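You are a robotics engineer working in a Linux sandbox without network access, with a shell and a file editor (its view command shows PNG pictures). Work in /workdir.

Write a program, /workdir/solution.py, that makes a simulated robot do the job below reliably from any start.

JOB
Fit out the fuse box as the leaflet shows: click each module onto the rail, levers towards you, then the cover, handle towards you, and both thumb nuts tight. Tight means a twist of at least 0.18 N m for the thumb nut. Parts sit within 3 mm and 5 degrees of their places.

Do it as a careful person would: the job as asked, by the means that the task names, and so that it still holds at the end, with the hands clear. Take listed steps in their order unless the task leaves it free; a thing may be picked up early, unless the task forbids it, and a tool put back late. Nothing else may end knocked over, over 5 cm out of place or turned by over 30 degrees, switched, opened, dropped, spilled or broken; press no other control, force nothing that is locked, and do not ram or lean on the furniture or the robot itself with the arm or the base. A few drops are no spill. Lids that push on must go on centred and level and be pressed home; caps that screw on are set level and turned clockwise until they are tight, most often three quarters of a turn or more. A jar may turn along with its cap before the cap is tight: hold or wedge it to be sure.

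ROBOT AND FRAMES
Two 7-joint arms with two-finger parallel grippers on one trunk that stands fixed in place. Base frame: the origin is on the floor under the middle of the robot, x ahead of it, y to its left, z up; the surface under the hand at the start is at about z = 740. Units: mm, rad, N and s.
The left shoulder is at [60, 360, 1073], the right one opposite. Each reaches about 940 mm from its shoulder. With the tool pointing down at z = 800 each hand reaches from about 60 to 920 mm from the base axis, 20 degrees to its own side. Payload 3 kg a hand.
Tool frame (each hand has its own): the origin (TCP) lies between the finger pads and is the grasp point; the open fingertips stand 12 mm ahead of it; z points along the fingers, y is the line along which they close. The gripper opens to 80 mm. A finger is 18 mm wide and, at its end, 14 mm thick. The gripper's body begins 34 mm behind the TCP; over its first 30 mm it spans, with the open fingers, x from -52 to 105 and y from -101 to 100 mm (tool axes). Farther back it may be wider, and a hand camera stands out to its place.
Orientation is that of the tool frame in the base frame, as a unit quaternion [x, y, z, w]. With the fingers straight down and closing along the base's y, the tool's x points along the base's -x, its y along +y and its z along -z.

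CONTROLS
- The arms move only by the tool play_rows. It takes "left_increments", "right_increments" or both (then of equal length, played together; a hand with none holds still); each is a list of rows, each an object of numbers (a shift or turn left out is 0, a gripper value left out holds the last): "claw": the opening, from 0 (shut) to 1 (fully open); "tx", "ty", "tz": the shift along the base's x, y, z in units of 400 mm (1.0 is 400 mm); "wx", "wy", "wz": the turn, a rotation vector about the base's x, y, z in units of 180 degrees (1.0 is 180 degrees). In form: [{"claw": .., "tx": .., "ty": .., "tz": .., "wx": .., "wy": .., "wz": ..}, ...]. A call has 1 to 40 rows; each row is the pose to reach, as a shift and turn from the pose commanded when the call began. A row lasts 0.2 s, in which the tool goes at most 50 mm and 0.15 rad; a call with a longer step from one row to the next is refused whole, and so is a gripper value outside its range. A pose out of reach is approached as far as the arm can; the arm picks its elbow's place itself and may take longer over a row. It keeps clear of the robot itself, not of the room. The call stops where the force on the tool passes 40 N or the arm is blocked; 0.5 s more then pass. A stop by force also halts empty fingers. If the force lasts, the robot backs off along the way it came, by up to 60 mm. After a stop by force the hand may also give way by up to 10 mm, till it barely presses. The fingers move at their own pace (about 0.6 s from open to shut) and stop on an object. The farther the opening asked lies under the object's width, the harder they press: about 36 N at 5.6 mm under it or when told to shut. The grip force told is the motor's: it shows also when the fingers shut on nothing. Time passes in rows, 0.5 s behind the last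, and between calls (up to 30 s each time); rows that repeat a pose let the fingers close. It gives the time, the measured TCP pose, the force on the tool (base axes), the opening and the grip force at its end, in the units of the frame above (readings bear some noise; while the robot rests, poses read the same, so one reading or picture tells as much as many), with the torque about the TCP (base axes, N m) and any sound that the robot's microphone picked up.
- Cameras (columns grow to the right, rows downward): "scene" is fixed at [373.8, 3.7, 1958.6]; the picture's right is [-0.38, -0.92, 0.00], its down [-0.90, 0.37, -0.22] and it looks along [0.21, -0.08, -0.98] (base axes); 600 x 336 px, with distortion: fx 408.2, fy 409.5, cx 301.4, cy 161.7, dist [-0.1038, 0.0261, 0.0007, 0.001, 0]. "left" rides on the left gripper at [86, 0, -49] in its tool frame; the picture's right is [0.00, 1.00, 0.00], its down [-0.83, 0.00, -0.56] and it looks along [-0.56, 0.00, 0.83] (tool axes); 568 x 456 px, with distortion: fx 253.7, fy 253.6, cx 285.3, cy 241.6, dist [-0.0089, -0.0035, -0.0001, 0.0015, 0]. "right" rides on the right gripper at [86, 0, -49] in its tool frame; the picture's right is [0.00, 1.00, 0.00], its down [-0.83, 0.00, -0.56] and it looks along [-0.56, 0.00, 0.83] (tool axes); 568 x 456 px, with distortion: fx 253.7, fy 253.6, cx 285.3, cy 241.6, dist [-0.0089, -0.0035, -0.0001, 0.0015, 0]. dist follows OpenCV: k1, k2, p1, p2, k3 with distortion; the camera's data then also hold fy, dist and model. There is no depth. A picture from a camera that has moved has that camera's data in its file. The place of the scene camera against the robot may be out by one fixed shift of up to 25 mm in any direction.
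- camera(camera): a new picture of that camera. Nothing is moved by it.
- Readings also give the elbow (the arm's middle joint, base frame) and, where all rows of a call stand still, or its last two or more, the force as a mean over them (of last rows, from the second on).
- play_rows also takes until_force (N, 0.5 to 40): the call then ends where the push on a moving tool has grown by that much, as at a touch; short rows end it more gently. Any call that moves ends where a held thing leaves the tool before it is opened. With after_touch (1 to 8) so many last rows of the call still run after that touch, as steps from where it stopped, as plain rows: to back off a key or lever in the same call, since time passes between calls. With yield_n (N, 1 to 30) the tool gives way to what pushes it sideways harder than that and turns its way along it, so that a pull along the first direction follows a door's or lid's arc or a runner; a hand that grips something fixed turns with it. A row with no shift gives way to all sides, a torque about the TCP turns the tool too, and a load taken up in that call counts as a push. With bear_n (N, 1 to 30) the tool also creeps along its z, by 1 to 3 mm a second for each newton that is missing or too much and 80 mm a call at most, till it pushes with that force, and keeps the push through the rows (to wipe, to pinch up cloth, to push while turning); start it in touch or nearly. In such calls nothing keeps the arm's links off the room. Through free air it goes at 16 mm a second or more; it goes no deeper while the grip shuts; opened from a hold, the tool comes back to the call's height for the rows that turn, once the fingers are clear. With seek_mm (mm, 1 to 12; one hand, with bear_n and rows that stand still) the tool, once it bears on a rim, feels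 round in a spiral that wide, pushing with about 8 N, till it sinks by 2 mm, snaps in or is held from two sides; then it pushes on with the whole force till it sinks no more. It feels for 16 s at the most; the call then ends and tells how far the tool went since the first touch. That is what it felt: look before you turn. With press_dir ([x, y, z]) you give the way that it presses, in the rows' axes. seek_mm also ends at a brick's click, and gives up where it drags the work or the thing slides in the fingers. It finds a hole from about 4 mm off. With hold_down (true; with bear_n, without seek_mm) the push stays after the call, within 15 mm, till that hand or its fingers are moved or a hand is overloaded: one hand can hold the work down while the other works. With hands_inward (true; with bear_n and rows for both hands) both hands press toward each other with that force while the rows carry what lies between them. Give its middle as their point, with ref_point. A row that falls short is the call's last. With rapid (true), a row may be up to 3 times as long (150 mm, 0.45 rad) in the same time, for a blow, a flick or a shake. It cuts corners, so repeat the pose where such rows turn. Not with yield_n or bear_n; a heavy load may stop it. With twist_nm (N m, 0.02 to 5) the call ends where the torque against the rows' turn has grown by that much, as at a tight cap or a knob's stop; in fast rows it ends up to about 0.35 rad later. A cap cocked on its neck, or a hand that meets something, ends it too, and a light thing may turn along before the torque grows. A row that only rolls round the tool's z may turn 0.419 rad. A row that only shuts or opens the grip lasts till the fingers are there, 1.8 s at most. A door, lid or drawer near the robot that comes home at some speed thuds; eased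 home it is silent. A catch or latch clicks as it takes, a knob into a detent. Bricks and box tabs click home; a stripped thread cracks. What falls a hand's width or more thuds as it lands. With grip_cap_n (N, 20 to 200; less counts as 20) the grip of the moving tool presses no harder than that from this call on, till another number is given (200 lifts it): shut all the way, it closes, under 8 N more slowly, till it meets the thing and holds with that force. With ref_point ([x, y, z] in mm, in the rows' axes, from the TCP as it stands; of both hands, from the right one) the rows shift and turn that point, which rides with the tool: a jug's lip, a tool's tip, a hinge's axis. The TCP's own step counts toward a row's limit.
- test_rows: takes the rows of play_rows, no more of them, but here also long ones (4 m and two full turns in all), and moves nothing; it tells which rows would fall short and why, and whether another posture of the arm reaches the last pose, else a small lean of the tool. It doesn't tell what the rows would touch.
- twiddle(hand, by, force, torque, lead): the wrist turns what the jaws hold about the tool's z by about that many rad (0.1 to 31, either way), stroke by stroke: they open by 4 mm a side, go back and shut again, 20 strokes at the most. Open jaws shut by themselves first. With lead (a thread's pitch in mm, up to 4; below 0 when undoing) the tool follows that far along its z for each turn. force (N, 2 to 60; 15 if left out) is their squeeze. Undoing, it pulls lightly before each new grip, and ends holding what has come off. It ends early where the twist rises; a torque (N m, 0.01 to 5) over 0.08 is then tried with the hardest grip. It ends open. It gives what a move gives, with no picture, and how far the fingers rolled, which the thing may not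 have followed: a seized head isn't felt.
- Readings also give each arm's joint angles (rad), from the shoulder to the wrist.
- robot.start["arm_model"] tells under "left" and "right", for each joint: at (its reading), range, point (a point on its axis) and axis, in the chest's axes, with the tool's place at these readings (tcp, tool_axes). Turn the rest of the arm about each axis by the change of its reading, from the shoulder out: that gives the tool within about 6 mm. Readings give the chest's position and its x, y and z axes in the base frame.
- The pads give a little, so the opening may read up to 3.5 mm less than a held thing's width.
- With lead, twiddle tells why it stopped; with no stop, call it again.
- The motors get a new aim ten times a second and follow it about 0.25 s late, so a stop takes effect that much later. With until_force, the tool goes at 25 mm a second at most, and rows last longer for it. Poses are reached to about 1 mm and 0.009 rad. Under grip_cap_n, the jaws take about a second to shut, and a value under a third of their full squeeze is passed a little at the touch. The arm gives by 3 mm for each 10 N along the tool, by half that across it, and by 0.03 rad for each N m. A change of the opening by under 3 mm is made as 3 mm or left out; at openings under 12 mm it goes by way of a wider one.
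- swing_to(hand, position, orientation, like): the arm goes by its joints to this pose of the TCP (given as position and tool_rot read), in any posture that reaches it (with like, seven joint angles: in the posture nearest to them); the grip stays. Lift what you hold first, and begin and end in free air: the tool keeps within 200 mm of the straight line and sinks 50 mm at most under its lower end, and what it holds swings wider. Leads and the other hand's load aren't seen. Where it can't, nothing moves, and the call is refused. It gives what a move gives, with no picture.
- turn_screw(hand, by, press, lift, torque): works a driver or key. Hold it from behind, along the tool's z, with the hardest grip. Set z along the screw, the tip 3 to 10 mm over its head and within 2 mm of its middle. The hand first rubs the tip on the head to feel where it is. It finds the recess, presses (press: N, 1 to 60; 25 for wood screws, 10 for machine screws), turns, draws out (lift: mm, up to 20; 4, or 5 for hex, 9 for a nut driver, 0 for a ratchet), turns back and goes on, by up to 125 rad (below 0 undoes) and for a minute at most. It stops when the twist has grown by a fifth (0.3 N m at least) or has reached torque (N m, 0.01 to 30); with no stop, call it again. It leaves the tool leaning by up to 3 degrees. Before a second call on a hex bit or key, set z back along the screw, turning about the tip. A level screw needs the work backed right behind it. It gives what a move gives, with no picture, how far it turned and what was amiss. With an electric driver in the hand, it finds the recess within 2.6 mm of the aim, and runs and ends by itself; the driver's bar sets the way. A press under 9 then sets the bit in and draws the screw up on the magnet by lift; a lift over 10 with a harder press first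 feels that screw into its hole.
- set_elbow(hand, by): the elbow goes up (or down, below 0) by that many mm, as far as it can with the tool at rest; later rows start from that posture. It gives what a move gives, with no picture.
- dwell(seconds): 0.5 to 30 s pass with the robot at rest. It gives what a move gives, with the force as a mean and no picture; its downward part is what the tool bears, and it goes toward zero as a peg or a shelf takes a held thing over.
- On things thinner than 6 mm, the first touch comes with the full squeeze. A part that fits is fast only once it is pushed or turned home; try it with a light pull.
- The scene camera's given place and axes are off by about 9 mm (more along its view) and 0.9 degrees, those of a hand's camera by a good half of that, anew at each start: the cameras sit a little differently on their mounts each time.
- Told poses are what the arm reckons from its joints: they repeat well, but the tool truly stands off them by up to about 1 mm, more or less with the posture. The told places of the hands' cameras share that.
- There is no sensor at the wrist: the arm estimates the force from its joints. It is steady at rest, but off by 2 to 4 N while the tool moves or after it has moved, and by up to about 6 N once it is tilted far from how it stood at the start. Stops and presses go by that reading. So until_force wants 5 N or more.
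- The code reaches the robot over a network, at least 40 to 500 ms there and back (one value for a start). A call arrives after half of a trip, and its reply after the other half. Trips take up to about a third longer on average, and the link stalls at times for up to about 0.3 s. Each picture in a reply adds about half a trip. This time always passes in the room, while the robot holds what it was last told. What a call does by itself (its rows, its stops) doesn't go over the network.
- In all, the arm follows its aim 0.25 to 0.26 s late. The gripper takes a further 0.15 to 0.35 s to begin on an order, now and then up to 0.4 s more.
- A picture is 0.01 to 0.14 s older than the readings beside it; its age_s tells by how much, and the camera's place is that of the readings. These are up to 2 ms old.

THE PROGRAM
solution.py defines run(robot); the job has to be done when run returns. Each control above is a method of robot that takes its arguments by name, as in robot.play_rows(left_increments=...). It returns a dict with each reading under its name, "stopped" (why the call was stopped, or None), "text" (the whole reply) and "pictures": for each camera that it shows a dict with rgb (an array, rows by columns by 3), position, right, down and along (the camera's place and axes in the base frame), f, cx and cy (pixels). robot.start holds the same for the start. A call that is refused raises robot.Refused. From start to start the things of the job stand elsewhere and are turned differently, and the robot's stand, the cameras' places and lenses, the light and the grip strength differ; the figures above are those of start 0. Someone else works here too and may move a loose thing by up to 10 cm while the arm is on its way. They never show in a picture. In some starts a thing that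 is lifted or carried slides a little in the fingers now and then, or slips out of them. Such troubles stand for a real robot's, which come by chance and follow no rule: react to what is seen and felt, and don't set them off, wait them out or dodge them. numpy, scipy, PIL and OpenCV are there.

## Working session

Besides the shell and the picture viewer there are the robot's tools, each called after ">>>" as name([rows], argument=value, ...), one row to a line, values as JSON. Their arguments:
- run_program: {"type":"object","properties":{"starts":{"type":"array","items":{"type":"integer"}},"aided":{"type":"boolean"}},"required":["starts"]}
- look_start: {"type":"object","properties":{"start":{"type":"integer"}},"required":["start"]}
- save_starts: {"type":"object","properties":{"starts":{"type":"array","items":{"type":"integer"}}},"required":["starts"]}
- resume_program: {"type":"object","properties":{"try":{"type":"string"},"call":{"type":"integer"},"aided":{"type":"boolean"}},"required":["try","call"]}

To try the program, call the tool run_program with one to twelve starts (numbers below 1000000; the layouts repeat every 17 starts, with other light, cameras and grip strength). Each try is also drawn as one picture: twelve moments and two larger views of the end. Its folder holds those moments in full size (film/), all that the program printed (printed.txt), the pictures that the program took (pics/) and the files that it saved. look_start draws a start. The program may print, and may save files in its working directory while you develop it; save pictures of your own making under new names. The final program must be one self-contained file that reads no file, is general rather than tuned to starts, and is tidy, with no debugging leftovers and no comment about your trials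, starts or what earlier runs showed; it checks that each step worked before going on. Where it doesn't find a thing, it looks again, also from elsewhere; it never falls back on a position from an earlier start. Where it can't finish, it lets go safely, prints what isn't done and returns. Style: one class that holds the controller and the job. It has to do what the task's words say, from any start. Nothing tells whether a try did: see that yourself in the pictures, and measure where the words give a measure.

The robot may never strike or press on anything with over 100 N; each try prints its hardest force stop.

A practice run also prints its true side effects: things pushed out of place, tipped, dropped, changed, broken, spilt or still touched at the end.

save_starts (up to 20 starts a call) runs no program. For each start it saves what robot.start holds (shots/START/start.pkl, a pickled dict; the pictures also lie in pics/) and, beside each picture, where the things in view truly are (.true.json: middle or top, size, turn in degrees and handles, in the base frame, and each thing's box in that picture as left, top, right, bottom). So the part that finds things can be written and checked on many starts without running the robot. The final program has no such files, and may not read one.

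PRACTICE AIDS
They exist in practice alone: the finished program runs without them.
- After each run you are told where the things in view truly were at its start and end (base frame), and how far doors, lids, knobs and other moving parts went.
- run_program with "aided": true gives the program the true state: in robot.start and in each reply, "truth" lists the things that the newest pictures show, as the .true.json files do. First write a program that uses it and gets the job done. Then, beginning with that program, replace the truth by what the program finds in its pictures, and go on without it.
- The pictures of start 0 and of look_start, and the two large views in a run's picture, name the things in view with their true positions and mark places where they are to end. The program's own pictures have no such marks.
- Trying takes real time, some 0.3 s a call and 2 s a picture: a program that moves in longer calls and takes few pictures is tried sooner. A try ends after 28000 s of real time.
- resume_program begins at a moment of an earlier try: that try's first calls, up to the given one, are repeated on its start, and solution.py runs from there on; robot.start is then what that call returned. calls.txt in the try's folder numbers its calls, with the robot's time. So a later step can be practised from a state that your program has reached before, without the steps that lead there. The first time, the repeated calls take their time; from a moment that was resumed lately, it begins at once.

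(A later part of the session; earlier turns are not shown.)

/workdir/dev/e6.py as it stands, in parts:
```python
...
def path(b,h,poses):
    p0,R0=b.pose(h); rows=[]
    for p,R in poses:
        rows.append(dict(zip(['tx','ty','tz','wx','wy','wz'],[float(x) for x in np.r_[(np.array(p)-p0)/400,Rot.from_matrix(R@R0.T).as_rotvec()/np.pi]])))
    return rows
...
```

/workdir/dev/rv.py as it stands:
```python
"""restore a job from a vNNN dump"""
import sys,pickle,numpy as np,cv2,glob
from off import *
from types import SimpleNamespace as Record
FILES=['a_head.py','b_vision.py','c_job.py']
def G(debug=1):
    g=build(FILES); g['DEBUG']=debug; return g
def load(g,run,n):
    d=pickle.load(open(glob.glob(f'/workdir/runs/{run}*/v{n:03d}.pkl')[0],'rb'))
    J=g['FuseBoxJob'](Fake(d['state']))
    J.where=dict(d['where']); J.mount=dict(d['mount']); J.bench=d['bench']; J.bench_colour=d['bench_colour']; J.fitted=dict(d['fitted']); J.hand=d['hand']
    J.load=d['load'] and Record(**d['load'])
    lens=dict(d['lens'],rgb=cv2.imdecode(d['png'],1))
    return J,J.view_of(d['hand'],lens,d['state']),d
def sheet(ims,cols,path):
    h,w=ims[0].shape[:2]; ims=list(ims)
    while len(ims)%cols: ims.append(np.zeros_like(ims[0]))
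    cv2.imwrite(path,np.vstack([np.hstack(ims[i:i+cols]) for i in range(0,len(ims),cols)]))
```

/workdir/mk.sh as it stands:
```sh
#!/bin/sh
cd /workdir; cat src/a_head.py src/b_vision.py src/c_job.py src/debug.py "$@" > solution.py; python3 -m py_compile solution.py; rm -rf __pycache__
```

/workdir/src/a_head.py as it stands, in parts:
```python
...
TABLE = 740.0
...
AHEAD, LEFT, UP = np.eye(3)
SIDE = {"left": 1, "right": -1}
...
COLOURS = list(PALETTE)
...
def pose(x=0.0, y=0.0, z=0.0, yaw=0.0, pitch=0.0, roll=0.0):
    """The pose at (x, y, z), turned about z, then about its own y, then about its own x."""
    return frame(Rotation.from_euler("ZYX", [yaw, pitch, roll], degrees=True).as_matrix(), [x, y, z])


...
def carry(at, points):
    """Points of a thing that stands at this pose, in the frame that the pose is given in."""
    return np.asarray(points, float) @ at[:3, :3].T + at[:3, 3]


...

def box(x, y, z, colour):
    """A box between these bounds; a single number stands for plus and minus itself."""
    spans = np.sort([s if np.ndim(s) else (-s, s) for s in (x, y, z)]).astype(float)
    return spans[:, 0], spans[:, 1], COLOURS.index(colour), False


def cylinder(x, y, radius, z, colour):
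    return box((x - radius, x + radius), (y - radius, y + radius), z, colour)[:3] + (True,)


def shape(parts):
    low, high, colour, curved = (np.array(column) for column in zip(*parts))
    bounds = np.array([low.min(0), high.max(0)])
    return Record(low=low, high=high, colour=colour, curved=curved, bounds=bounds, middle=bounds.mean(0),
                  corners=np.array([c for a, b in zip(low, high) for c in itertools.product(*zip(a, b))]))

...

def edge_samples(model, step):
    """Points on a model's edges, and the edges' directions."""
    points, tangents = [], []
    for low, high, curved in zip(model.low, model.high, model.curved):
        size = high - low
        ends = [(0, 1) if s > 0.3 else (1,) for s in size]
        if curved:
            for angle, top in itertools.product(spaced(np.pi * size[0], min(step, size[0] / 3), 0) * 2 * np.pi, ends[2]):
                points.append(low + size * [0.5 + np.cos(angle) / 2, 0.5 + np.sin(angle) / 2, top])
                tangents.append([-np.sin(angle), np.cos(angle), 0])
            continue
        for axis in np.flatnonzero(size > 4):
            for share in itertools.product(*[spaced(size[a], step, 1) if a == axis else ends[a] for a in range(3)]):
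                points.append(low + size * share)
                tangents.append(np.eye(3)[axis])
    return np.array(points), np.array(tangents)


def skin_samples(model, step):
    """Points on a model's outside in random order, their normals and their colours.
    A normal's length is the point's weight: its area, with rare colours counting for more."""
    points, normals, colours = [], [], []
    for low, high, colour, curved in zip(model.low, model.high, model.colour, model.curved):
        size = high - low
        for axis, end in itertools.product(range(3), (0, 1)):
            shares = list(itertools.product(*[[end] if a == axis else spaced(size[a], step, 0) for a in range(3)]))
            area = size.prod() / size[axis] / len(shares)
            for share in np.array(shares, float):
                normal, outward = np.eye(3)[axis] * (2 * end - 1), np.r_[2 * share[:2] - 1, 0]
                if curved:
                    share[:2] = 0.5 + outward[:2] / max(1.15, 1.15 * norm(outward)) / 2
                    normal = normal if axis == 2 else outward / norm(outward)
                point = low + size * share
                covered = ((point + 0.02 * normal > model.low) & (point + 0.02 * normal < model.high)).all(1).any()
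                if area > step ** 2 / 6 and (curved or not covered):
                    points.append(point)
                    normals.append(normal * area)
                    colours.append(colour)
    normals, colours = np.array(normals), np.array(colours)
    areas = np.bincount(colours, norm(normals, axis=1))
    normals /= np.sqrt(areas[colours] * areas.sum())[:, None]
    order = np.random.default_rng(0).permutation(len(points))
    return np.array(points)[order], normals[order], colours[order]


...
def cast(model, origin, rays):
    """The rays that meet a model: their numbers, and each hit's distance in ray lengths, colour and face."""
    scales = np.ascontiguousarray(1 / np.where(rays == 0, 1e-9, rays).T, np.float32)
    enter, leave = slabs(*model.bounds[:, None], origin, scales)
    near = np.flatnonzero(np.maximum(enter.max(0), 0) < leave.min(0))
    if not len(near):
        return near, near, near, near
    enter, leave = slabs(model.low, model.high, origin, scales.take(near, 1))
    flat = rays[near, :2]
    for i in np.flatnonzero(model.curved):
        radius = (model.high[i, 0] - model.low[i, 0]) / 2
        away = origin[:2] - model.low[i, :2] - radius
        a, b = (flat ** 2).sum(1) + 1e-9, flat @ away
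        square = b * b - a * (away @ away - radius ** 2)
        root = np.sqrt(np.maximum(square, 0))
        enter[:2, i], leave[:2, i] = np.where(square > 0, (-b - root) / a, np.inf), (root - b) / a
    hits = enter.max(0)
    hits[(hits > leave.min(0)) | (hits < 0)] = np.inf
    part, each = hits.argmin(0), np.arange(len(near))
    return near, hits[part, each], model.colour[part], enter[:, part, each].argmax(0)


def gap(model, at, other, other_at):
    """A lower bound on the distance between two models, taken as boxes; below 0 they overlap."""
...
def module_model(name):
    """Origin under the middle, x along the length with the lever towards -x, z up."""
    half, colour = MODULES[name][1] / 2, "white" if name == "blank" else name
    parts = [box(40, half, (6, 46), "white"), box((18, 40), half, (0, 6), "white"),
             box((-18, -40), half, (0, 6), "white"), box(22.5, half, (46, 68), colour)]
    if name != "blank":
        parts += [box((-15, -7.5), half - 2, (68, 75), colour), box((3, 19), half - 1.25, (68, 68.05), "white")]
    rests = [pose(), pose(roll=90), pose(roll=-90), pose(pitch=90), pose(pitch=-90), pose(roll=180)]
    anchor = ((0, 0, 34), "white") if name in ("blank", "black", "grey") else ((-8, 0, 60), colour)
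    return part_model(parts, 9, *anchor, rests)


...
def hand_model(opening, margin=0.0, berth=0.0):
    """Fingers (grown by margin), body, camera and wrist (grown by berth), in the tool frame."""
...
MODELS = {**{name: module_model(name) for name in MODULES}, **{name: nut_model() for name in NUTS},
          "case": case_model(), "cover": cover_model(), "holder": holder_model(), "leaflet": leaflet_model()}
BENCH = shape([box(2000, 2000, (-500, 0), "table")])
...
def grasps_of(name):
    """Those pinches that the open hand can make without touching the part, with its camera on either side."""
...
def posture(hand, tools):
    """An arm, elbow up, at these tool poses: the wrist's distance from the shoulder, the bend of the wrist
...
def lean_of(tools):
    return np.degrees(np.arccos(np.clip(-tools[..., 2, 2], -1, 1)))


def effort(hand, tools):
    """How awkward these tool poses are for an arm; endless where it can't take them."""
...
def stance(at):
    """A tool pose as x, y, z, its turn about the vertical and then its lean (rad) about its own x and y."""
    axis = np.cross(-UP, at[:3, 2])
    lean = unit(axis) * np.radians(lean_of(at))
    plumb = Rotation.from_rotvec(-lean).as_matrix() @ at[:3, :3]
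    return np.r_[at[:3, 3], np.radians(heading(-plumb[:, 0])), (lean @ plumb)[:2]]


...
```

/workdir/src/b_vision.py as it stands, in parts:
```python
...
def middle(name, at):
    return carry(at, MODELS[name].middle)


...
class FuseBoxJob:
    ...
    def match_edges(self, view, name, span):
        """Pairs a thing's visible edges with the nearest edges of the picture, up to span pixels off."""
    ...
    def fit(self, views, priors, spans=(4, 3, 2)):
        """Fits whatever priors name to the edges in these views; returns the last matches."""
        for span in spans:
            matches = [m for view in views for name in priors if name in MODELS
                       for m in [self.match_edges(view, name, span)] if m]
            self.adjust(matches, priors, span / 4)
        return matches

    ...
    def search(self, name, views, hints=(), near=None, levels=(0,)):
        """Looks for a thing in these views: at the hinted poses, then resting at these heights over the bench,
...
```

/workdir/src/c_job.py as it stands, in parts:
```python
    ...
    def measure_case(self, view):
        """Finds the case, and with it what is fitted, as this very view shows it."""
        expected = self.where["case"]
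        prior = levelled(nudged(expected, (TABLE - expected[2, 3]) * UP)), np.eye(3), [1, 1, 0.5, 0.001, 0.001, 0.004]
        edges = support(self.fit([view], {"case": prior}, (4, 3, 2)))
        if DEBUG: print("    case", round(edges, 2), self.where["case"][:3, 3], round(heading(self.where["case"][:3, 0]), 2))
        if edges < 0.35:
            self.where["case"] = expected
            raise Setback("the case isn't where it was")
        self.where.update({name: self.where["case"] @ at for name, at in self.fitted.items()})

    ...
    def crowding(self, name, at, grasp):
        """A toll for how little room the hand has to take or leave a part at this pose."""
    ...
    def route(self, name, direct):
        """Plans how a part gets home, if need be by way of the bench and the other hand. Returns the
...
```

View /tmp/o.png

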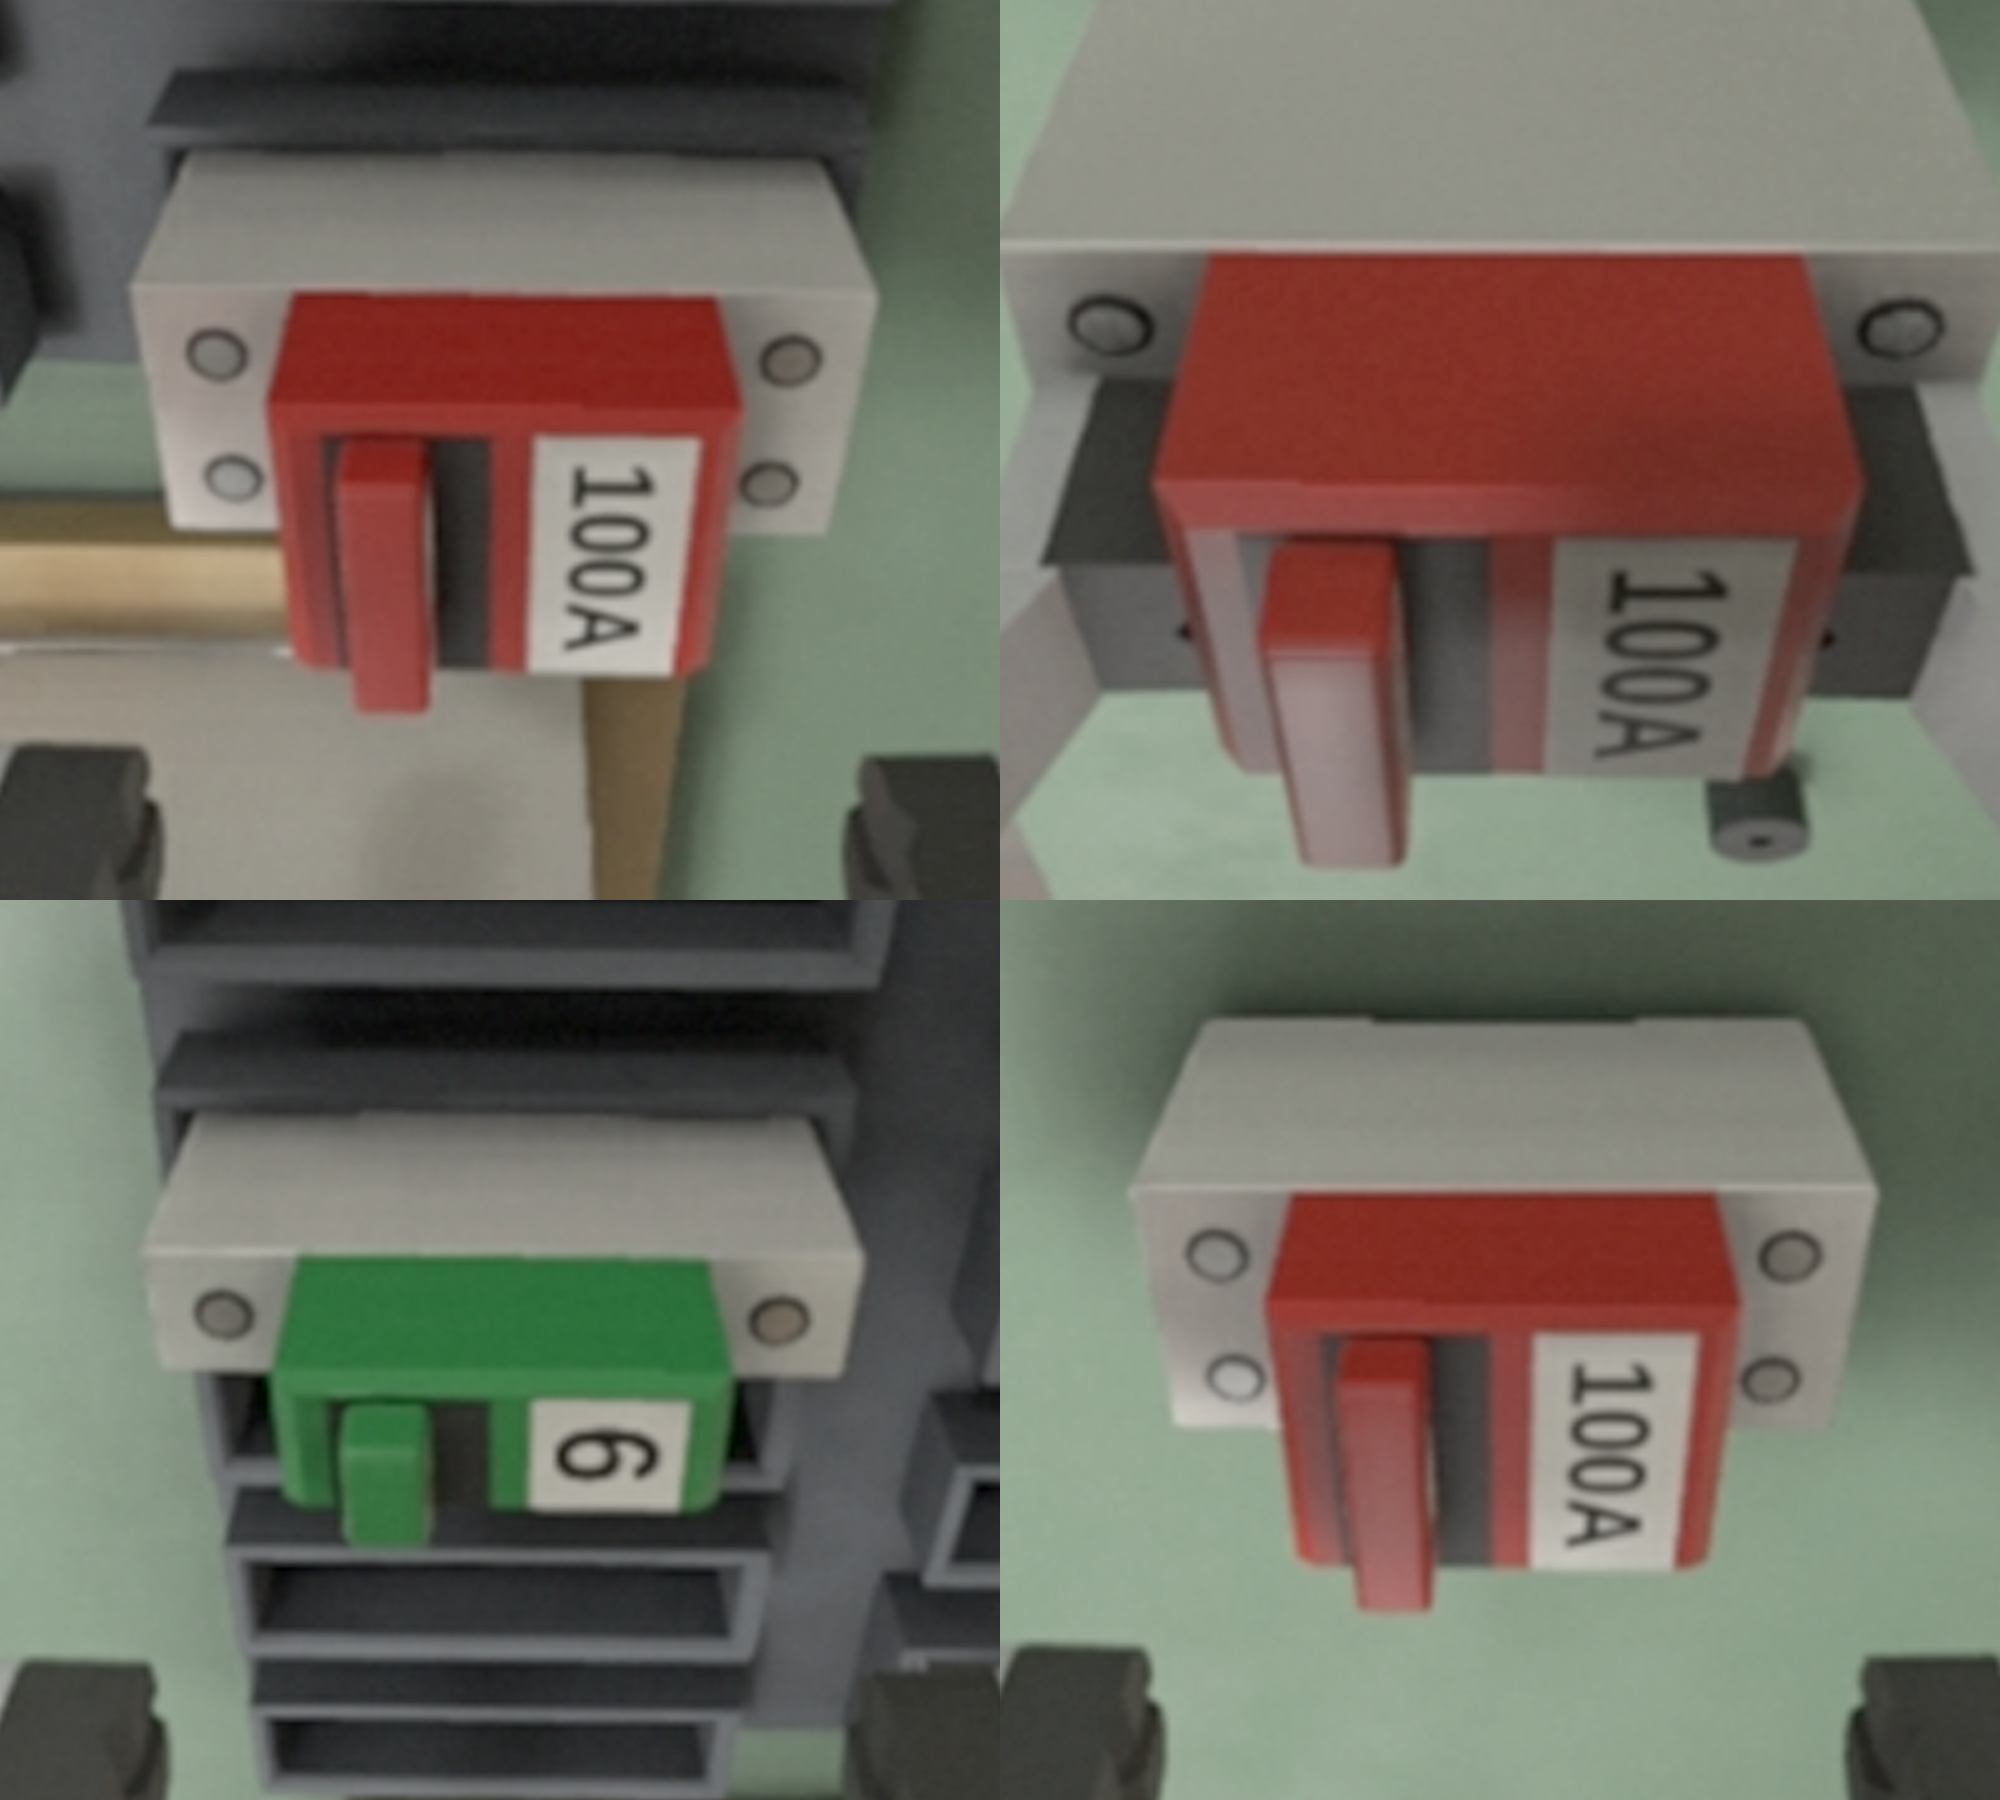

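```bash
cd /workdir && python3 - <<'EOF'
import re
p='src/a_head.py'; s=open(p).read()
s=s.replace('''    return spans[:, 0], spans[:, 1], COLOURS.index(colour), False


def cylinder(x, y, radius, z, colour):
    return box((x - radius, x + radius), (y - radius, y + radius), z, colour)[:3] + (True,)


def shape(parts):
    low, high, colour, curved = (np.array(column) for column in zip(*parts))
    bounds = np.array([low.min(0), high.max(0)])
    return Record(low=low, high=high, colour=colour, curved=curved, bounds=bounds, middle=bounds.mean(0),
''','''    return spans[:, 0], spans[:, 1], COLOURS.index(colour), form


def cylinder(x, y, radius, z, colour):
    return box((x - radius, x + radius), (y - radius, y + radius), z, colour, "cylinder")


def shape(parts):
    low, high, colour, form = (np.array(column) for column in zip(*parts))
    bounds = np.array([low.min(0), high.max(0)])
    return Record(low=low, high=high, colour=colour, form=form, bounds=bounds, middle=bounds.mean(0),
''')
s=s.replace('''def box(x, y, z, colour):
    """A box between these bounds; a single number stands for plus and minus itself."""''','''def box(x, y, z, colour, form="box"):
    """A box between these bounds; a single number stands for plus and minus itself.
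    It may instead be the cylinder inside them, or a bevel: a cap whose sides slope at 45 degrees."""''')
s=s.replace('''    for low, high, curved in zip(model.low, model.high, model.curved):
        size = high - low
        ends = [(0, 1) if s > 0.3 else (1,) for s in size]
        if curved:
''','''    for low, high, form in zip(model.low, model.high, model.form):
        if form == "bevel":
            low, high = low + (high - low)[2], high - (high - low)[2] * (AHEAD + LEFT)
        size = high - low
        ends = [(0, 1) if s > 0.3 else (1,) for s in size]
        if form == "cylinder":
''')
s=s.replace("zip(model.low, model.high, model.colour, model.curved):","zip(model.low, model.high, model.colour, model.form == \"cylinder\"):")
s=s.replace("for i in np.flatnonzero(model.curved):","for i in np.flatnonzero(model.form == \"cylinder\"):")
s=s.replace('''    hits = enter.max(0)
''','''    for i in np.flatnonzero(model.form == "bevel"):
        slopes = np.array([AHEAD, -AHEAD, LEFT, -LEFT]) + UP
        rates = slopes @ rays[near].T + 1e-9
        crossings = (np.r_[model.high[i, 0], -model.low[i, 0], model.high[i, 1], -model.low[i, 1]]
                     + model.low[i, 2] - slopes @ origin)[:, None] / rates
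        enter[2, i] = np.maximum(enter[2, i], np.where(rates < 0, crossings, -np.inf).max(0))
        leave[2, i] = np.minimum(leave[2, i], np.where(rates > 0, crossings, np.inf).min(0))
    hits = enter.max(0)
''')
s=s.replace('''box(22.5, half, (46, 68), colour)]''','''box(22.5, half, (46, 66), colour),
             box(22.5, half, (66, 68), colour, "bevel")]''')
s=s.replace("box((3, 19), half - 1.25, (68, 68.05)","box((3, 19), half - 2, (68, 68.05)")
open(p,'w').write(s)
EOF
cat > dev/m_mod2.py <<'EOF'
import sys; sys.path.insert(0,'/workdir/dev')
from rv import *
g=G(0); box=g['box']; carry=g['carry']; inv=np.linalg.inv
P=dict(L=40,H=46,dT=0,gw=18,gd=6,NL=22.5,nT=0,top=68,bev=2,lx0=-15,lx1=-7.5,ly=2,lz=75,bx0=3,bx1=19,by=2)
def parts(name,p):
    half=g['MODULES'][name][1]/2+p['dT']; c='white' if name=='blank' else name
    ps=[box(p['L'],half,(p['gd'],p['H']),'white'),box((p['gw'],p['L']),half,(0,p['gd']),'white'),box((-p['gw'],-p['L']),half,(0,p['gd']),'white'),
        box(p['NL'],half-p['nT'],(p['H'],p['top']-p['bev']),c),box(p['NL'],half-p['nT'],(p['top']-p['bev'],p['top']),c,'bevel')]
    if name!='blank': ps+=[box((p['lx0'],p['lx1']),half-p['ly'],(p['top'],p['lz']),c),box((p['bx0'],p['bx1']),half-p['by'],(p['top'],p['top']+.05),'white')]
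    return ps
old_spaced=g['spaced']
def edges(name,p):
    # fixed sample counts
    ref=g['shape'](parts(name,P0)); m=g['shape'](parts(name,p)); counts=[]
    def rec(l,s,mg): r=old_spaced(l,s,mg); counts.append(r); return r
    g['spaced']=rec; g['edge_samples'](ref,2)
    it=iter(counts); g['spaced']=lambda l,s,mg: next(it); out=g['edge_samples'](m,2); g['spaced']=old_spaced
    return m,out
P0=dict(P)
data=[]
for n,nm in [(15,'black'),(16,'black'),(20,'purple'),(21,'purple'),(25,'blue'),(26,'blue'),(31,'orange'),(32,'orange'),(36,'yellow'),(37,'yellow'),(42,'green'),(43,'green'),(49,'blank'),(50,'blank'),(55,'blank'),(56,'blank'),(59,'blank'),(60,'red'),(61,'red'),(63,'red'),(64,'red'),(66,'red'),(67,'red'),(17,'black'),(22,'purple'),(27,'blue'),(33,'orange'),(38,'yellow'),(44,'green'),(62,'red'),(65,'red'),(51,'blank'),(57,'blank')]:
    J,v,d=load(g,'012',n)
    if n==59: J.search(nm,[v],[J.where[nm]],g['middle'](nm,J.where[nm]))
    if not J.load: J.where[nm]=g['levelled'](J.where[nm]); J.where[nm][2,3]+= (746 if 745<J.where[nm][2,3]<747.5 else 740)-g['lowest'](nm,J.where[nm])
    data.append((n,nm,J,v,J.where[nm].copy()))
keys=list(P)
for it in range(6):
    D={}
    for nm in set(x[1] for x in data):
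        m,e=edges(nm,P); M=g['MODELS'][nm]; M.__dict__.update(vars(m)); M.edges=e
        D[nm]=np.stack([(edges(nm,{**P,k:P[k]+.01})[1][0]-e[0])/.01 for k in keys],-1)
    N=np.eye(len(keys))/1.0; b=np.array([P[k]-P0[k] for k in keys])/1.0; sup=[]; sh=[]
    for n,nm,J,v,at0 in data:
        dev=np.array([1,1,1,.02,.02,.02]) if J.load else np.array([3,3,.15,.002,.002,.1])
        ms=J.fit([v],{nm:(at0,np.eye(3),dev)},(3,2)); m=J.match_edges(v,nm,2); sup.append(round(g['support']([m]),2)); sh.append(g['offset'](J.where[nm],at0))
        idx=[np.argmin(np.linalg.norm(g['MODELS'][nm].edges[0]-q,axis=1)) for q in m.points]
        eye,at=J.eye(v),J.where[nm]; seen=carry(inv(eye)@at,m.points)
        err=((g['project'](v.lens,seen)-m.target)*m.across).sum(1)
        pull=np.c_[m.across,-(m.across*seen[:,:2]).sum(1)/seen[:,2]]*(v.lens['f']/seen[:,2:]); push=pull@eye[:3,:3].T
        A=np.c_[push,np.cross(m.points@at[:3,:3].T,push)]; B=np.einsum('ni,nik->nk',push@at[:3,:3],D[nm][idx])
        w=m.weight**2/(1+(err/.6)**2)
        AA=(A.T*w)@A+np.diag(1/dev**2); AB=(A.T*w)@B; ga=A.T@(w*err)+sh[-1]/dev**2
        N+=(B.T*w)@B-AB.T@np.linalg.solve(AA,AB); b+=B.T@(w*err)-AB.T@np.linalg.solve(AA,ga)
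    st=-np.linalg.solve(N,b)
    for k,s in zip(keys,st): P[k]+=s
    print({k:round(float(v),2) for k,v in P.items()},np.mean(sup))
print(np.sqrt(np.diag(np.linalg.inv(N))))
for x,s,u in zip(data,sh,sup): print(x[:2],u,s*[1,1,1,57,57,57])
EOF
export OMP_NUM_THREADS=1 OPENBLAS_NUM_THREADS=1; python3 dev/m_mod2.py
```

```text
{'L': 40.06, 'H': 45.95, 'dT': 0.05, 'gw': 18.0, 'gd': 5.79, 'NL': 22.58, 'nT': -0.04, 'top': 67.72, 'bev': 2.01, 'lx0': -15.04, 'lx1': -7.36, 'ly': 1.87, 'lz': 74.71, 'bx0': 2.93, 'bx1': 18.52, 'by': 1.95} 0.8551515151515152
{'L': 40.08, 'H': 45.93, 'dT': 0.08, 'gw': 17.97, 'gd': 5.68, 'NL': 22.61, 'nT': -0.07, 'top': 67.55, 'bev': 2.02, 'lx0': -15.04, 'lx1': -7.26, 'ly': 1.8, 'lz': 74.58, 'bx0': 2.91, 'bx1': 18.46, 'by': 1.89} 0.8675757575757576
{'L': 40.08, 'H': 45.95, 'dT': 0.09, 'gw': 17.97, 'gd': 5.63, 'NL': 22.62, 'nT': -0.09, 'top': 67.47, 'bev': 2.02, 'lx0': -15.02, 'lx1': -7.22, 'ly': 1.76, 'lz': 74.52, 'bx0': 2.91, 'bx1': 18.45, 'by': 1.86} 0.8645454545454545
{'L': 40.08, 'H': 45.96, 'dT': 0.09, 'gw': 17.96, 'gd': 5.61, 'NL': 22.62, 'nT': -0.09, 'top': 67.44, 'bev': 2.01, 'lx0': -15.0, 'lx1': -7.21, 'ly': 1.75, 'lz': 74.49, 'bx0': 2.91, 'bx1': 18.46, 'by': 1.85} 0.8636363636363635
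{'L': 40.09, 'H': 45.96, 'dT': 0.09, 'gw': 17.95, 'gd': 5.59, 'NL': 22.62, 'nT': -0.09, 'top': 67.41, 'bev': 2.02, 'lx0': -14.99, 'lx1': -7.21, 'ly': 1.75, 'lz': 74.47, 'bx0': 2.91, 'bx1': 18.46, 'by': 1.84} 0.8645454545454545
{'L': 40.09, 'H': 45.96, 'dT': 0.09, 'gw': 17.95, 'gd': 5.57, 'NL': 22.63, 'nT': -0.09, 'top': 67.39, 'bev': 2.02, 'lx0': -14.99, 'lx1': -7.21, 'ly': 1.75, 'lz': 74.46, 'bx0': 2.92, 'bx1': 18.47, 'by': 1.84} 0.8648484848484849
[0.04 0.12 0.03 0.31 0.16 0.03 0.03 0.11 0.04 0.06 0.07 0.07 0.12 0.04 0.05 0.07]
(15, 'black') 0.95 [-0.43 -1.05 -0.   -0.02  0.    0.02]
(16, 'black') 0.91 [ 0.   -0.2   0.03  0.02  0.01 -0.16]
(20, 'purple') 0.98 [-0.1  -0.44  0.01 -0.01  0.   -0.06]
(21, 'purple') 0.93 [-0.32 -0.66  0.07  0.    0.02  0.17]
(25, 'blue') 0.98 [-0.27 -0.48 -0.02 -0.02 -0.    0.08]
(26, 'blue') 0.91 [-0.13 -0.22  0.05  0.02  0.01  0.25]
(31, 'orange') 0.96 [-0.36 -0.01  0.01 -0.02 -0.01  0.11]
(32, 'orange') 0.97 [ 0.06 -0.87  0.06 -0.   -0.01  0.6 ]
(36, 'yellow') 0.97 [-0.05 -0.97  0.   -0.02 -0.01 -0.3 ]
(37, 'yellow') 0.9 [-0.24 -0.75  0.1  -0.03  0.02  0.25]
(42, 'green') 0.98 [-0.45 -0.65 -0.   -0.02  0.01  0.06]
(43, 'green') 0.87 [-0.18 -0.13  0.06  0.01  0.02  0.36]
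(49, 'blank') 0.86 [-0.18  0.68 -0.02  0.01  0.   -0.15]
(50, 'blank') 0.76 [-0.22  0.07 -0.08 -0.02 -0.01 -0.07]
(55, 'blank') 0.74 [ 0.2  -0.03 -0.01  0.01  0.    0.12]
(56, 'blank') 0.79 [-0.9  -0.34 -0.01  0.01 -0.01 -0.21]
(59, 'blank') 0.93 [ 0.22  0.02 -0.06  0.01 -0.   -0.05]
(60, 'red') 0.98 [-0.38 -0.22 -0.01 -0.03  0.02 -0.27]
(61, 'red') 0.91 [-0.16 -0.33  0.05 -0.03  0.04 -0.06]
(63, 'red') 0.9 [-0.26  0.54 -0.05 -0.03  0.02 -0.31]
(64, 'red') 0.88 [-0.1  -0.23 -0.1   0.01  0.03  0.22]
(66, 'red') 0.91 [ 0.44  1.08 -0.07 -0.04  0.02 -0.55]
(67, 'red') 0.83 [ 0.2  -0.52 -0.08 -0.01  0.03  0.49]
(17, 'black') 0.88 [ 0.03  0.29  1.4   0.29  0.21 -0.76]
(22, 'purple') 0.82 [-0.09 -0.46 -0.31  0.05  0.34 -0.56]
(27, 'blue') 0.88 [-0.55  0.13  1.34 -0.22  0.77 -0.34]
(33, 'orange') 0.85 [-0.45  0.17  1.61  0.03  0.63  0.03]
(38, 'yellow') 0.85 [-0.05 -0.1   0.32 -0.08  0.29 -0.03]
(44, 'green') 0.83 [-0.03 -0.74  0.65 -0.07  0.27 -0.45]
(62, 'red') 0.78 [-0.    0.57  1.28 -0.1   0.23  0.32]
(65, 'red') 0.81 [ 0.35 -0.28  0.1   0.08 -0.1   0.3 ]
(51, 'blank') 0.34 [-0.29  0.05  0.1  -0.04  1.14 -0.29]
(57, 'blank') 0.7 [-0.14 -0.01  1.36  0.33 -0.26  0.24]
```

```bash
cd /workdir && sed -i 's/box((3, 19), half - 2, (68, 68.05)/box((3, 18.5), half - 2, (68, 68.05)/' src/a_head.py && cat dev/t9.py && awk '/v058/,/v060/' runs/012_start44/printed.txt | cut -c1-330; cat dev/t8.py
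```

```text
from off import *
g=build(['a_head.py','b_vision.py','c_job.py','debug.py']); globals().update({k:v for k,v in g.items() if not k.startswith('__')}); g['DEBUG']=0
for a in sys.argv[1:]:
    k,name=a.split(':')
    J=FuseBoxJob(Fake({})); J.where,J.mount,J.bench,J.bench_colour=pickle.load(open(f'/tmp/est{k}.pkl','rb'))
    for n in HOMES:
        if n==name: break
        J.where[n]=J.where['case']@HOMES[n]
    at=J.where[name]; print(k,name,at[:3,3],'x',at[:3,0],'z',at[:3,2],'lowest',lowest(name,at),'gaps',{o:round(gap(MODELS[name],at,MODELS[o],J.where[o])) for o in J.where if o!=name and gap(MODELS[name],at,MODELS[o],J.where[o])<40})
    rows=[]
    for gr in grasps_of(name):
        t=at@gr.grip; st=posture('left',t)
        if lean_of(t)>75: continue
        op=hand_model(gr.opening,berth=3)
        gaps={o:round(gap(op,t,MODELS[o],J.where[o]),1) for o in J.where if o!=name}; gaps['bench']=round(gap(op,t,BENCH,pose(z=TABLE)),1)
        rows.append((st[0],gr.width,gr.grip[:3,3].round(1),round(lean_of(t)),np.round(st),float(effort('left',t)),{o:v for o,v in gaps.items() if v<3},J.crowding(name,at,gr)))
    rows.sort(key=lambda r:r[0]+8*max([3-v for v in r[6].values()]+[0]))
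    for r in rows[:8]: print('   ',*r[1:])
  [v058] left [469.3  -0.4 848.1] t 460.0 cpu 53
    grip blank [(0.58), (0.59), (0.36), (0.22)] [-4.97  0.    3.79 -0.16 -1.42  0.1 ]
      > l [464.3   0.1 837.9] miss [-0.1  1.   0.4 -0.1  0.2  0.2] F [ 0.5 -1.2  2.6] w 44.0 
      > l [464.3   0.1 837.9] miss [ 0.1 -0.3 -0.5  0.2 -0.3  0.1] F [ 0.1 -0.2  2.8] w 44.0 
      > l [464.3   0.1 837.9] miss [-0.1 -0.6  0.4 -0.2  0.1 -0.5] F [ 1.3 -0.6  3.3] w 44.0 
      > l [464.3   0.1 837.9] miss [ 0.6 -0.1 -0.6 -0.1  0.1  0. ] F [ 1.2 -1.3  4.1] w 44.0 
      > l [464.3   0.1 811.9] miss [ 0.   0.4  0.6  0.2 -0.3 -0. ] F [ 0.7 -2.4  2.6] w 44.0 {'until_force': 8}
      > l [464.3   0.5 812.5] miss [0. 0. 0. 0. 0. 0.] F [ 0.7 -2.5  2.9] w 58.1 
      > l [419.9   0.4 819.9] miss [-0.3 -0.   0.3  0.  -0.  -0. ] F [ 0.2 -3.2  3.6] w 58.1 
      > l [ 400.  560. 1050.] miss [-0.7  0.3 -0.6 -0.3 -0.2 -0.2] F [-2.3  0.2 -1.4] w 80.1 
  plan blank weighed 12 cpu 54
      0 right part [480.   0. 740.] [0. 0. 1.] grip [ 0. -3. 61.] w 45 lean 0 yaw 180 posture [472.  27. -95.] cost 0.27
      1 right part [ 639. -154.  759.] [0. 0. 1.] grip [ 0. -3. 61.] w 45 lean 0 yaw 90 posture [528.  35. -26.] cost 0.41
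      > r [483.  -0. 920.] miss [-0.3  0.4  0.4  0.3 -0.2 -0.2] F [ 0.5 -1.9 -0.5] w 58.1 
  [v059] right [482.7   0.4 920.4] t 483.6 cpu 54
    found blank 0.92 0.72 [478.7  -4.3 748.5] [0. 1. 0.] 85 of 4
      > r [ 400. -560. 1050.] miss [ 0.2 -0.5  0.2  0.1  0.   0.1] F [ 0.3 -0.9 -0.1] w 80.1 
  plan red weighed 4 cpu 57
      0 left part [698. 176. 747.] [ 0. -0.  1.] grip [ 0.  0. 61.] w 45 lean 1 yaw -90 posture [576.  38. -29.] cost 0.19
      242 left part [390.   0. 740.] [0. 0. 1.] grip [ 0.  0. 61.] w 45 lean 0 yaw -90 posture [406.  20.   2.] cost 0.22
      242 right part [390.   0. 740.] [0. 0. 1.] grip [ 0.  0. 61.] w 45 lean 0 yaw 90 posture [406.  20.   2.] cost 0.12
      1 right part [639.  17. 759.] [0. 0. 1.] grip [ 0.  0. 61.] w 45 lean 0 yaw 90 posture [605.  44. -12.] cost 0.0
      > l [696.8 176.6 920. ] miss [-0.4  0.5  0.2 -0.  -0.3  0.2] F [-2.6 -1.3 -1.1] w 58.1 
  [v060] left [696.4 177.1 920.2] t 497.5 cpu 57
# offline planning through the whole job
from off import *
g=build(['a_head.py','b_vision.py','c_job.py','debug.py']); globals().update({k:v for k,v in g.items() if not k.startswith('__')})
import os; g['DEBUG']=int(os.environ.get('D',0)); GR={}
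for k in map(int,sys.argv[1:]):
    J=FuseBoxJob(Fake({})); J.where,J.mount,J.bench,J.bench_colour=pickle.load(open(f'/tmp/est{k}.pkl','rb')); J.grasps=GR
    J.within_reach=lambda *a:True
    def use(h): J.hand=h
    J.use=use; out=[]; t0=time.time()
    for name in HOMES:
        s=''
        for i in range(5):
            if name not in J.where: s+='MISSING'; break
            leg=J.route(name,True)
            if leg is None: s+='NOWAY'; break
            a,b=J.where[name]@leg.grasp.grip,leg.place@leg.grasp.grip
            s+=f"{J.hand[0]}{leg.grasp.width}({lean_of(a):.0f}/{posture(J.hand,a)[0]:.0f},{lean_of(b):.0f}/{posture(J.hand,b)[0]:.0f})"
            J.where[name]=leg.place
            if leg.turn is not None: J.fitted[name]=HOMES[name]@leg.turn; break
        out.append(name[:3]+':'+s)
    print(k,round(time.time()-t0),' '.join(out),flush=True)
print({n:len(v) for n,v in GR.items()})
```

```bash
cd /workdir && cat > /tmp/a.py <<'EOF'
import sys; sys.path.insert(0,'/workdir/dev')
from rv import *
g=G(0); globals().update({k:v for k,v in g.items() if not k.startswith('__')})
J,v,d=load(g,'012',59)
J.search('blank',[v],[J.where['blank']],middle('blank',J.where['blank']))
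name='blank'; at=J.where[name]; print(at)
J.within_reach=lambda *a:True
J.use=lambda h:setattr(J,'hand',h)
print(J.route(name,True))
rows=[]
for gr in grasps_of(name):
  for hand in SIDE:
    t=at@gr.grip; st=posture(hand,t)
    if lean_of(t)>60: continue
    op=hand_model(gr.opening,berth=3)
    gaps={o:round(gap(op,t,MODELS[o],J.where[o]),1) for o in J.where if o!=name}; gaps['bench']=round(gap(op,t,BENCH,pose(z=TABLE)),1)
    rows.append((float(effort(hand,t))+gr.toll,hand,gr.width,gr.grip[:3,3].round(1),round(lean_of(t)),round(np.degrees(stance(t)[3])),np.round(st),float(effort(hand,t)),{o:float(v) for o,v in gaps.items() if v<3},J.crowding(name,at,gr)))
rows.sort(key=lambda r:r[0])
for r in rows[:40]: print('   ',*r[1:])
EOF
export OMP_NUM_THREADS=1 OPENBLAS_NUM_THREADS=1; python3 /tmp/a.py
```

```text
[[  0.08  -0.     1.   478.5 ]
 [  1.    -0.    -0.08  -4.32]
 [  0.     1.     0.   748.49]
 [  0.     0.     0.     1.  ]]
None
    left 45 [ 0.  6. 58.] 0 -5 [527.  27.  78.] 1.855257360753686e-08 {'case': -10.8, 'bench': 2.5} inf
    right 45 [ 0.  6. 58.] 0 -5 [516.  26.  86.] 1.855257360753686e-08 {'case': -10.8, 'bench': 2.5} inf
    left 45 [ 0.  6. 58.] 0 175 [ 527.   27. -102.] 1.855257360753686e-08 {'case': -10.8, 'black': -11.4, 'bench': 2.5} inf
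    right 45 [ 0.  6. 58.] 0 175 [516.  26. -94.] 1.855257360753686e-08 {'case': -10.8, 'black': -11.4, 'bench': 2.5} inf
    left 45 [ 0.   2.9 60.5] 13 -5 [568.  45.  69.] 0.06753440457870466 {'case': -25.9, 'black': -5.1, 'bench': -2.3} inf
    right 45 [ 0.   2.9 60.5] 13 -5 [553.  42.  75.] 0.06753440457870466 {'case': -25.9, 'black': -5.1, 'bench': -2.3} inf
    left 45 [ 0.   2.9 60.5] 13 175 [ 568.   45. -111.] 0.06753440457870466 {'case': -25.9, 'black': -12.9, 'bench': -2.3} inf
    right 45 [ 0.   2.9 60.5] 13 175 [ 553.   42. -105.] 0.06753440457870466 {'case': -25.9, 'black': -12.9, 'bench': -2.3} inf
    left 45 [ 0.  8. 58.] 0 -5 [526.  28.  78.] 1.855257360753686e-08 {'case': -10.8} inf
    right 45 [ 0.  8. 58.] 0 -5 [515.  26.  86.] 1.855257360753686e-08 {'case': -10.8} inf
    left 45 [ 0.  8. 58.] 0 175 [ 526.   28. -102.] 1.855257360753686e-08 {'case': -10.8, 'black': -11.4} inf
    right 45 [ 0.  8. 58.] 0 175 [515.  26. -94.] 1.855257360753686e-08 {'case': -10.8, 'black': -11.4} inf
    left 45 [ 0.   5.9 60.5] 13 -5 [567.  45.  69.] 0.06753440457870466 {'case': -25.2, 'black': -5.0, 'bench': 0.7} 3.2365240175673344
    right 45 [ 0.   5.9 60.5] 13 -5 [553.  43.  75.] 0.06753440457870466 {'case': -25.2, 'black': -5.0, 'bench': 0.7} 3.2365240175673344
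    left 45 [ 0.   5.9 60.5] 13 175 [ 567.   45. -111.] 0.06753440457870466 {'case': -25.2, 'black': -12.8, 'bench': 0.7} 3.2365240175673344
    right 45 [ 0.   5.9 60.5] 13 175 [ 553.   43. -105.] 0.06753440457870466 {'case': -25.2, 'black': -12.8, 'bench': 0.7} 3.2365240175673344
    left 45 [ 0.  -0.1 60.5] 13 -5 [568.  45.  69.] 0.06753440457870466 {'case': -26.6, 'black': -5.1, 'bench': -5.3} inf
    right 45 [ 0.  -0.1 60.5] 13 -5 [554.  42.  75.] 0.06753440457870466 {'case': -26.6, 'black': -5.1, 'bench': -5.3} inf
    left 45 [ 0.  -0.1 60.5] 13 175 [ 568.   45. -111.] 0.06753440457870466 {'case': -26.6, 'black': -12.9, 'bench': -5.3} inf
    right 45 [ 0.  -0.1 60.5] 13 175 [ 554.   42. -105.] 0.06753440457870466 {'case': -26.6, 'black': -12.9, 'bench': -5.3} inf
    right 45 [ 0.   5.9 59.1] 13 -5 [495.  15. 118.] 0.06816058153422808 {'case': -5.3, 'bench': 0.7} 3.241870719129131
    right 45 [ 0.   5.9 59.1] 13 175 [495.  15. -62.] 0.06816058153422808 {'case': -12.7, 'black': -10.7, 'bench': 0.7} 3.241870719129131
    left 45 [ 0.   5.9 59.1] 13 -5 [501.  13. 107.] 0.08158356521118028 {'case': -5.3, 'bench': 0.7} 3.241870719129131
    left 45 [ 0.   5.9 59.1] 13 175 [501.  13. -73.] 0.08158356521118028 {'case': -12.7, 'black': -10.7, 'bench': 0.7} 3.241870719129131
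    left 45 [ 0.   7.9 60.5] 13 -5 [567.  46.  69.] 0.06753440457870466 {'case': -24.8, 'black': -4.9, 'bench': 2.7} inf
    right 45 [ 0.   7.9 60.5] 13 -5 [553.  43.  75.] 0.06753440457870466 {'case': -24.8, 'black': -4.9, 'bench': 2.7} inf
    left 45 [ 0.   7.9 60.5] 13 175 [ 567.   46. -111.] 0.06753440457870466 {'case': -24.8, 'black': -12.8, 'bench': 2.7} inf
    right 45 [ 0.   7.9 60.5] 13 175 [ 553.   43. -105.] 0.06753440457870466 {'case': -24.8, 'black': -12.8, 'bench': 2.7} inf
    left 45 [ 0.  -2.1 60.5] 13 -5 [569.  45.  69.] 0.06753440457870466 {'case': -27.0, 'black': -5.2, 'bench': -7.3} inf
    right 45 [ 0.  -2.1 60.5] 13 -5 [554.  42.  75.] 0.06753440457870466 {'case': -27.0, 'black': -5.2, 'bench': -7.3} inf
    left 45 [ 0.  -2.1 60.5] 13 175 [ 569.   45. -111.] 0.06753440457870466 {'case': -27.0, 'black': -12.9, 'bench': -7.3} inf
    right 45 [ 0.  -2.1 60.5] 13 175 [ 554.   42. -105.] 0.06753440457870466 {'case': -27.0, 'black': -12.9, 'bench': -7.3} inf
    right 45 [ 0.   7.9 59.1] 13 -5 [494.  15. 118.] 0.0678314923121807 {'case': -5.3, 'bench': 2.7} inf
    right 45 [ 0.   7.9 59.1] 13 175 [494.  15. -62.] 0.0678314923121807 {'case': -10.7, 'black': -10.7, 'bench': 2.7} inf
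    left 45 [ 0.   7.9 59.1] 13 -5 [501.  13. 106.] 0.07940741181426769 {'case': -5.3, 'bench': 2.7} inf
    left 45 [ 0.   7.9 59.1] 13 175 [501.  13. -74.] 0.07940741181426769 {'case': -10.7, 'black': -10.7, 'bench': 2.7} inf
    left 45 [ 0.   2.7 62.3] 26 -5 [613.  64.  66.] 0.27026879051232283 {'case': -34.6, 'black': -7.2, 'purple': -0.6, 'blue': 0.7, 'orange': 2.1, 'bench': -3.5} inf
    right 45 [ 0.   2.7 62.3] 26 -5 [595.  60.  70.] 0.27026879051232283 {'case': -34.6, 'black': -7.2, 'purple': -0.6, 'blue': 0.7, 'orange': 2.1, 'bench': -3.5} inf
    left 45 [ 0.   2.7 62.3] 26 175 [ 613.   64. -114.] 0.27026879051232283 {'case': -34.6, 'black': -13.9, 'purple': -0.6, 'blue': 0.7, 'orange': 2.1, 'bench': -9.6} inf
    right 45 [ 0.   2.7 62.3] 26 175 [ 595.   60. -110.] 0.27026879051232283 {'case': -34.6, 'black': -13.9, 'purple': -0.6, 'blue': 0.7, 'orange': 2.1, 'bench': -9.6} inf
```

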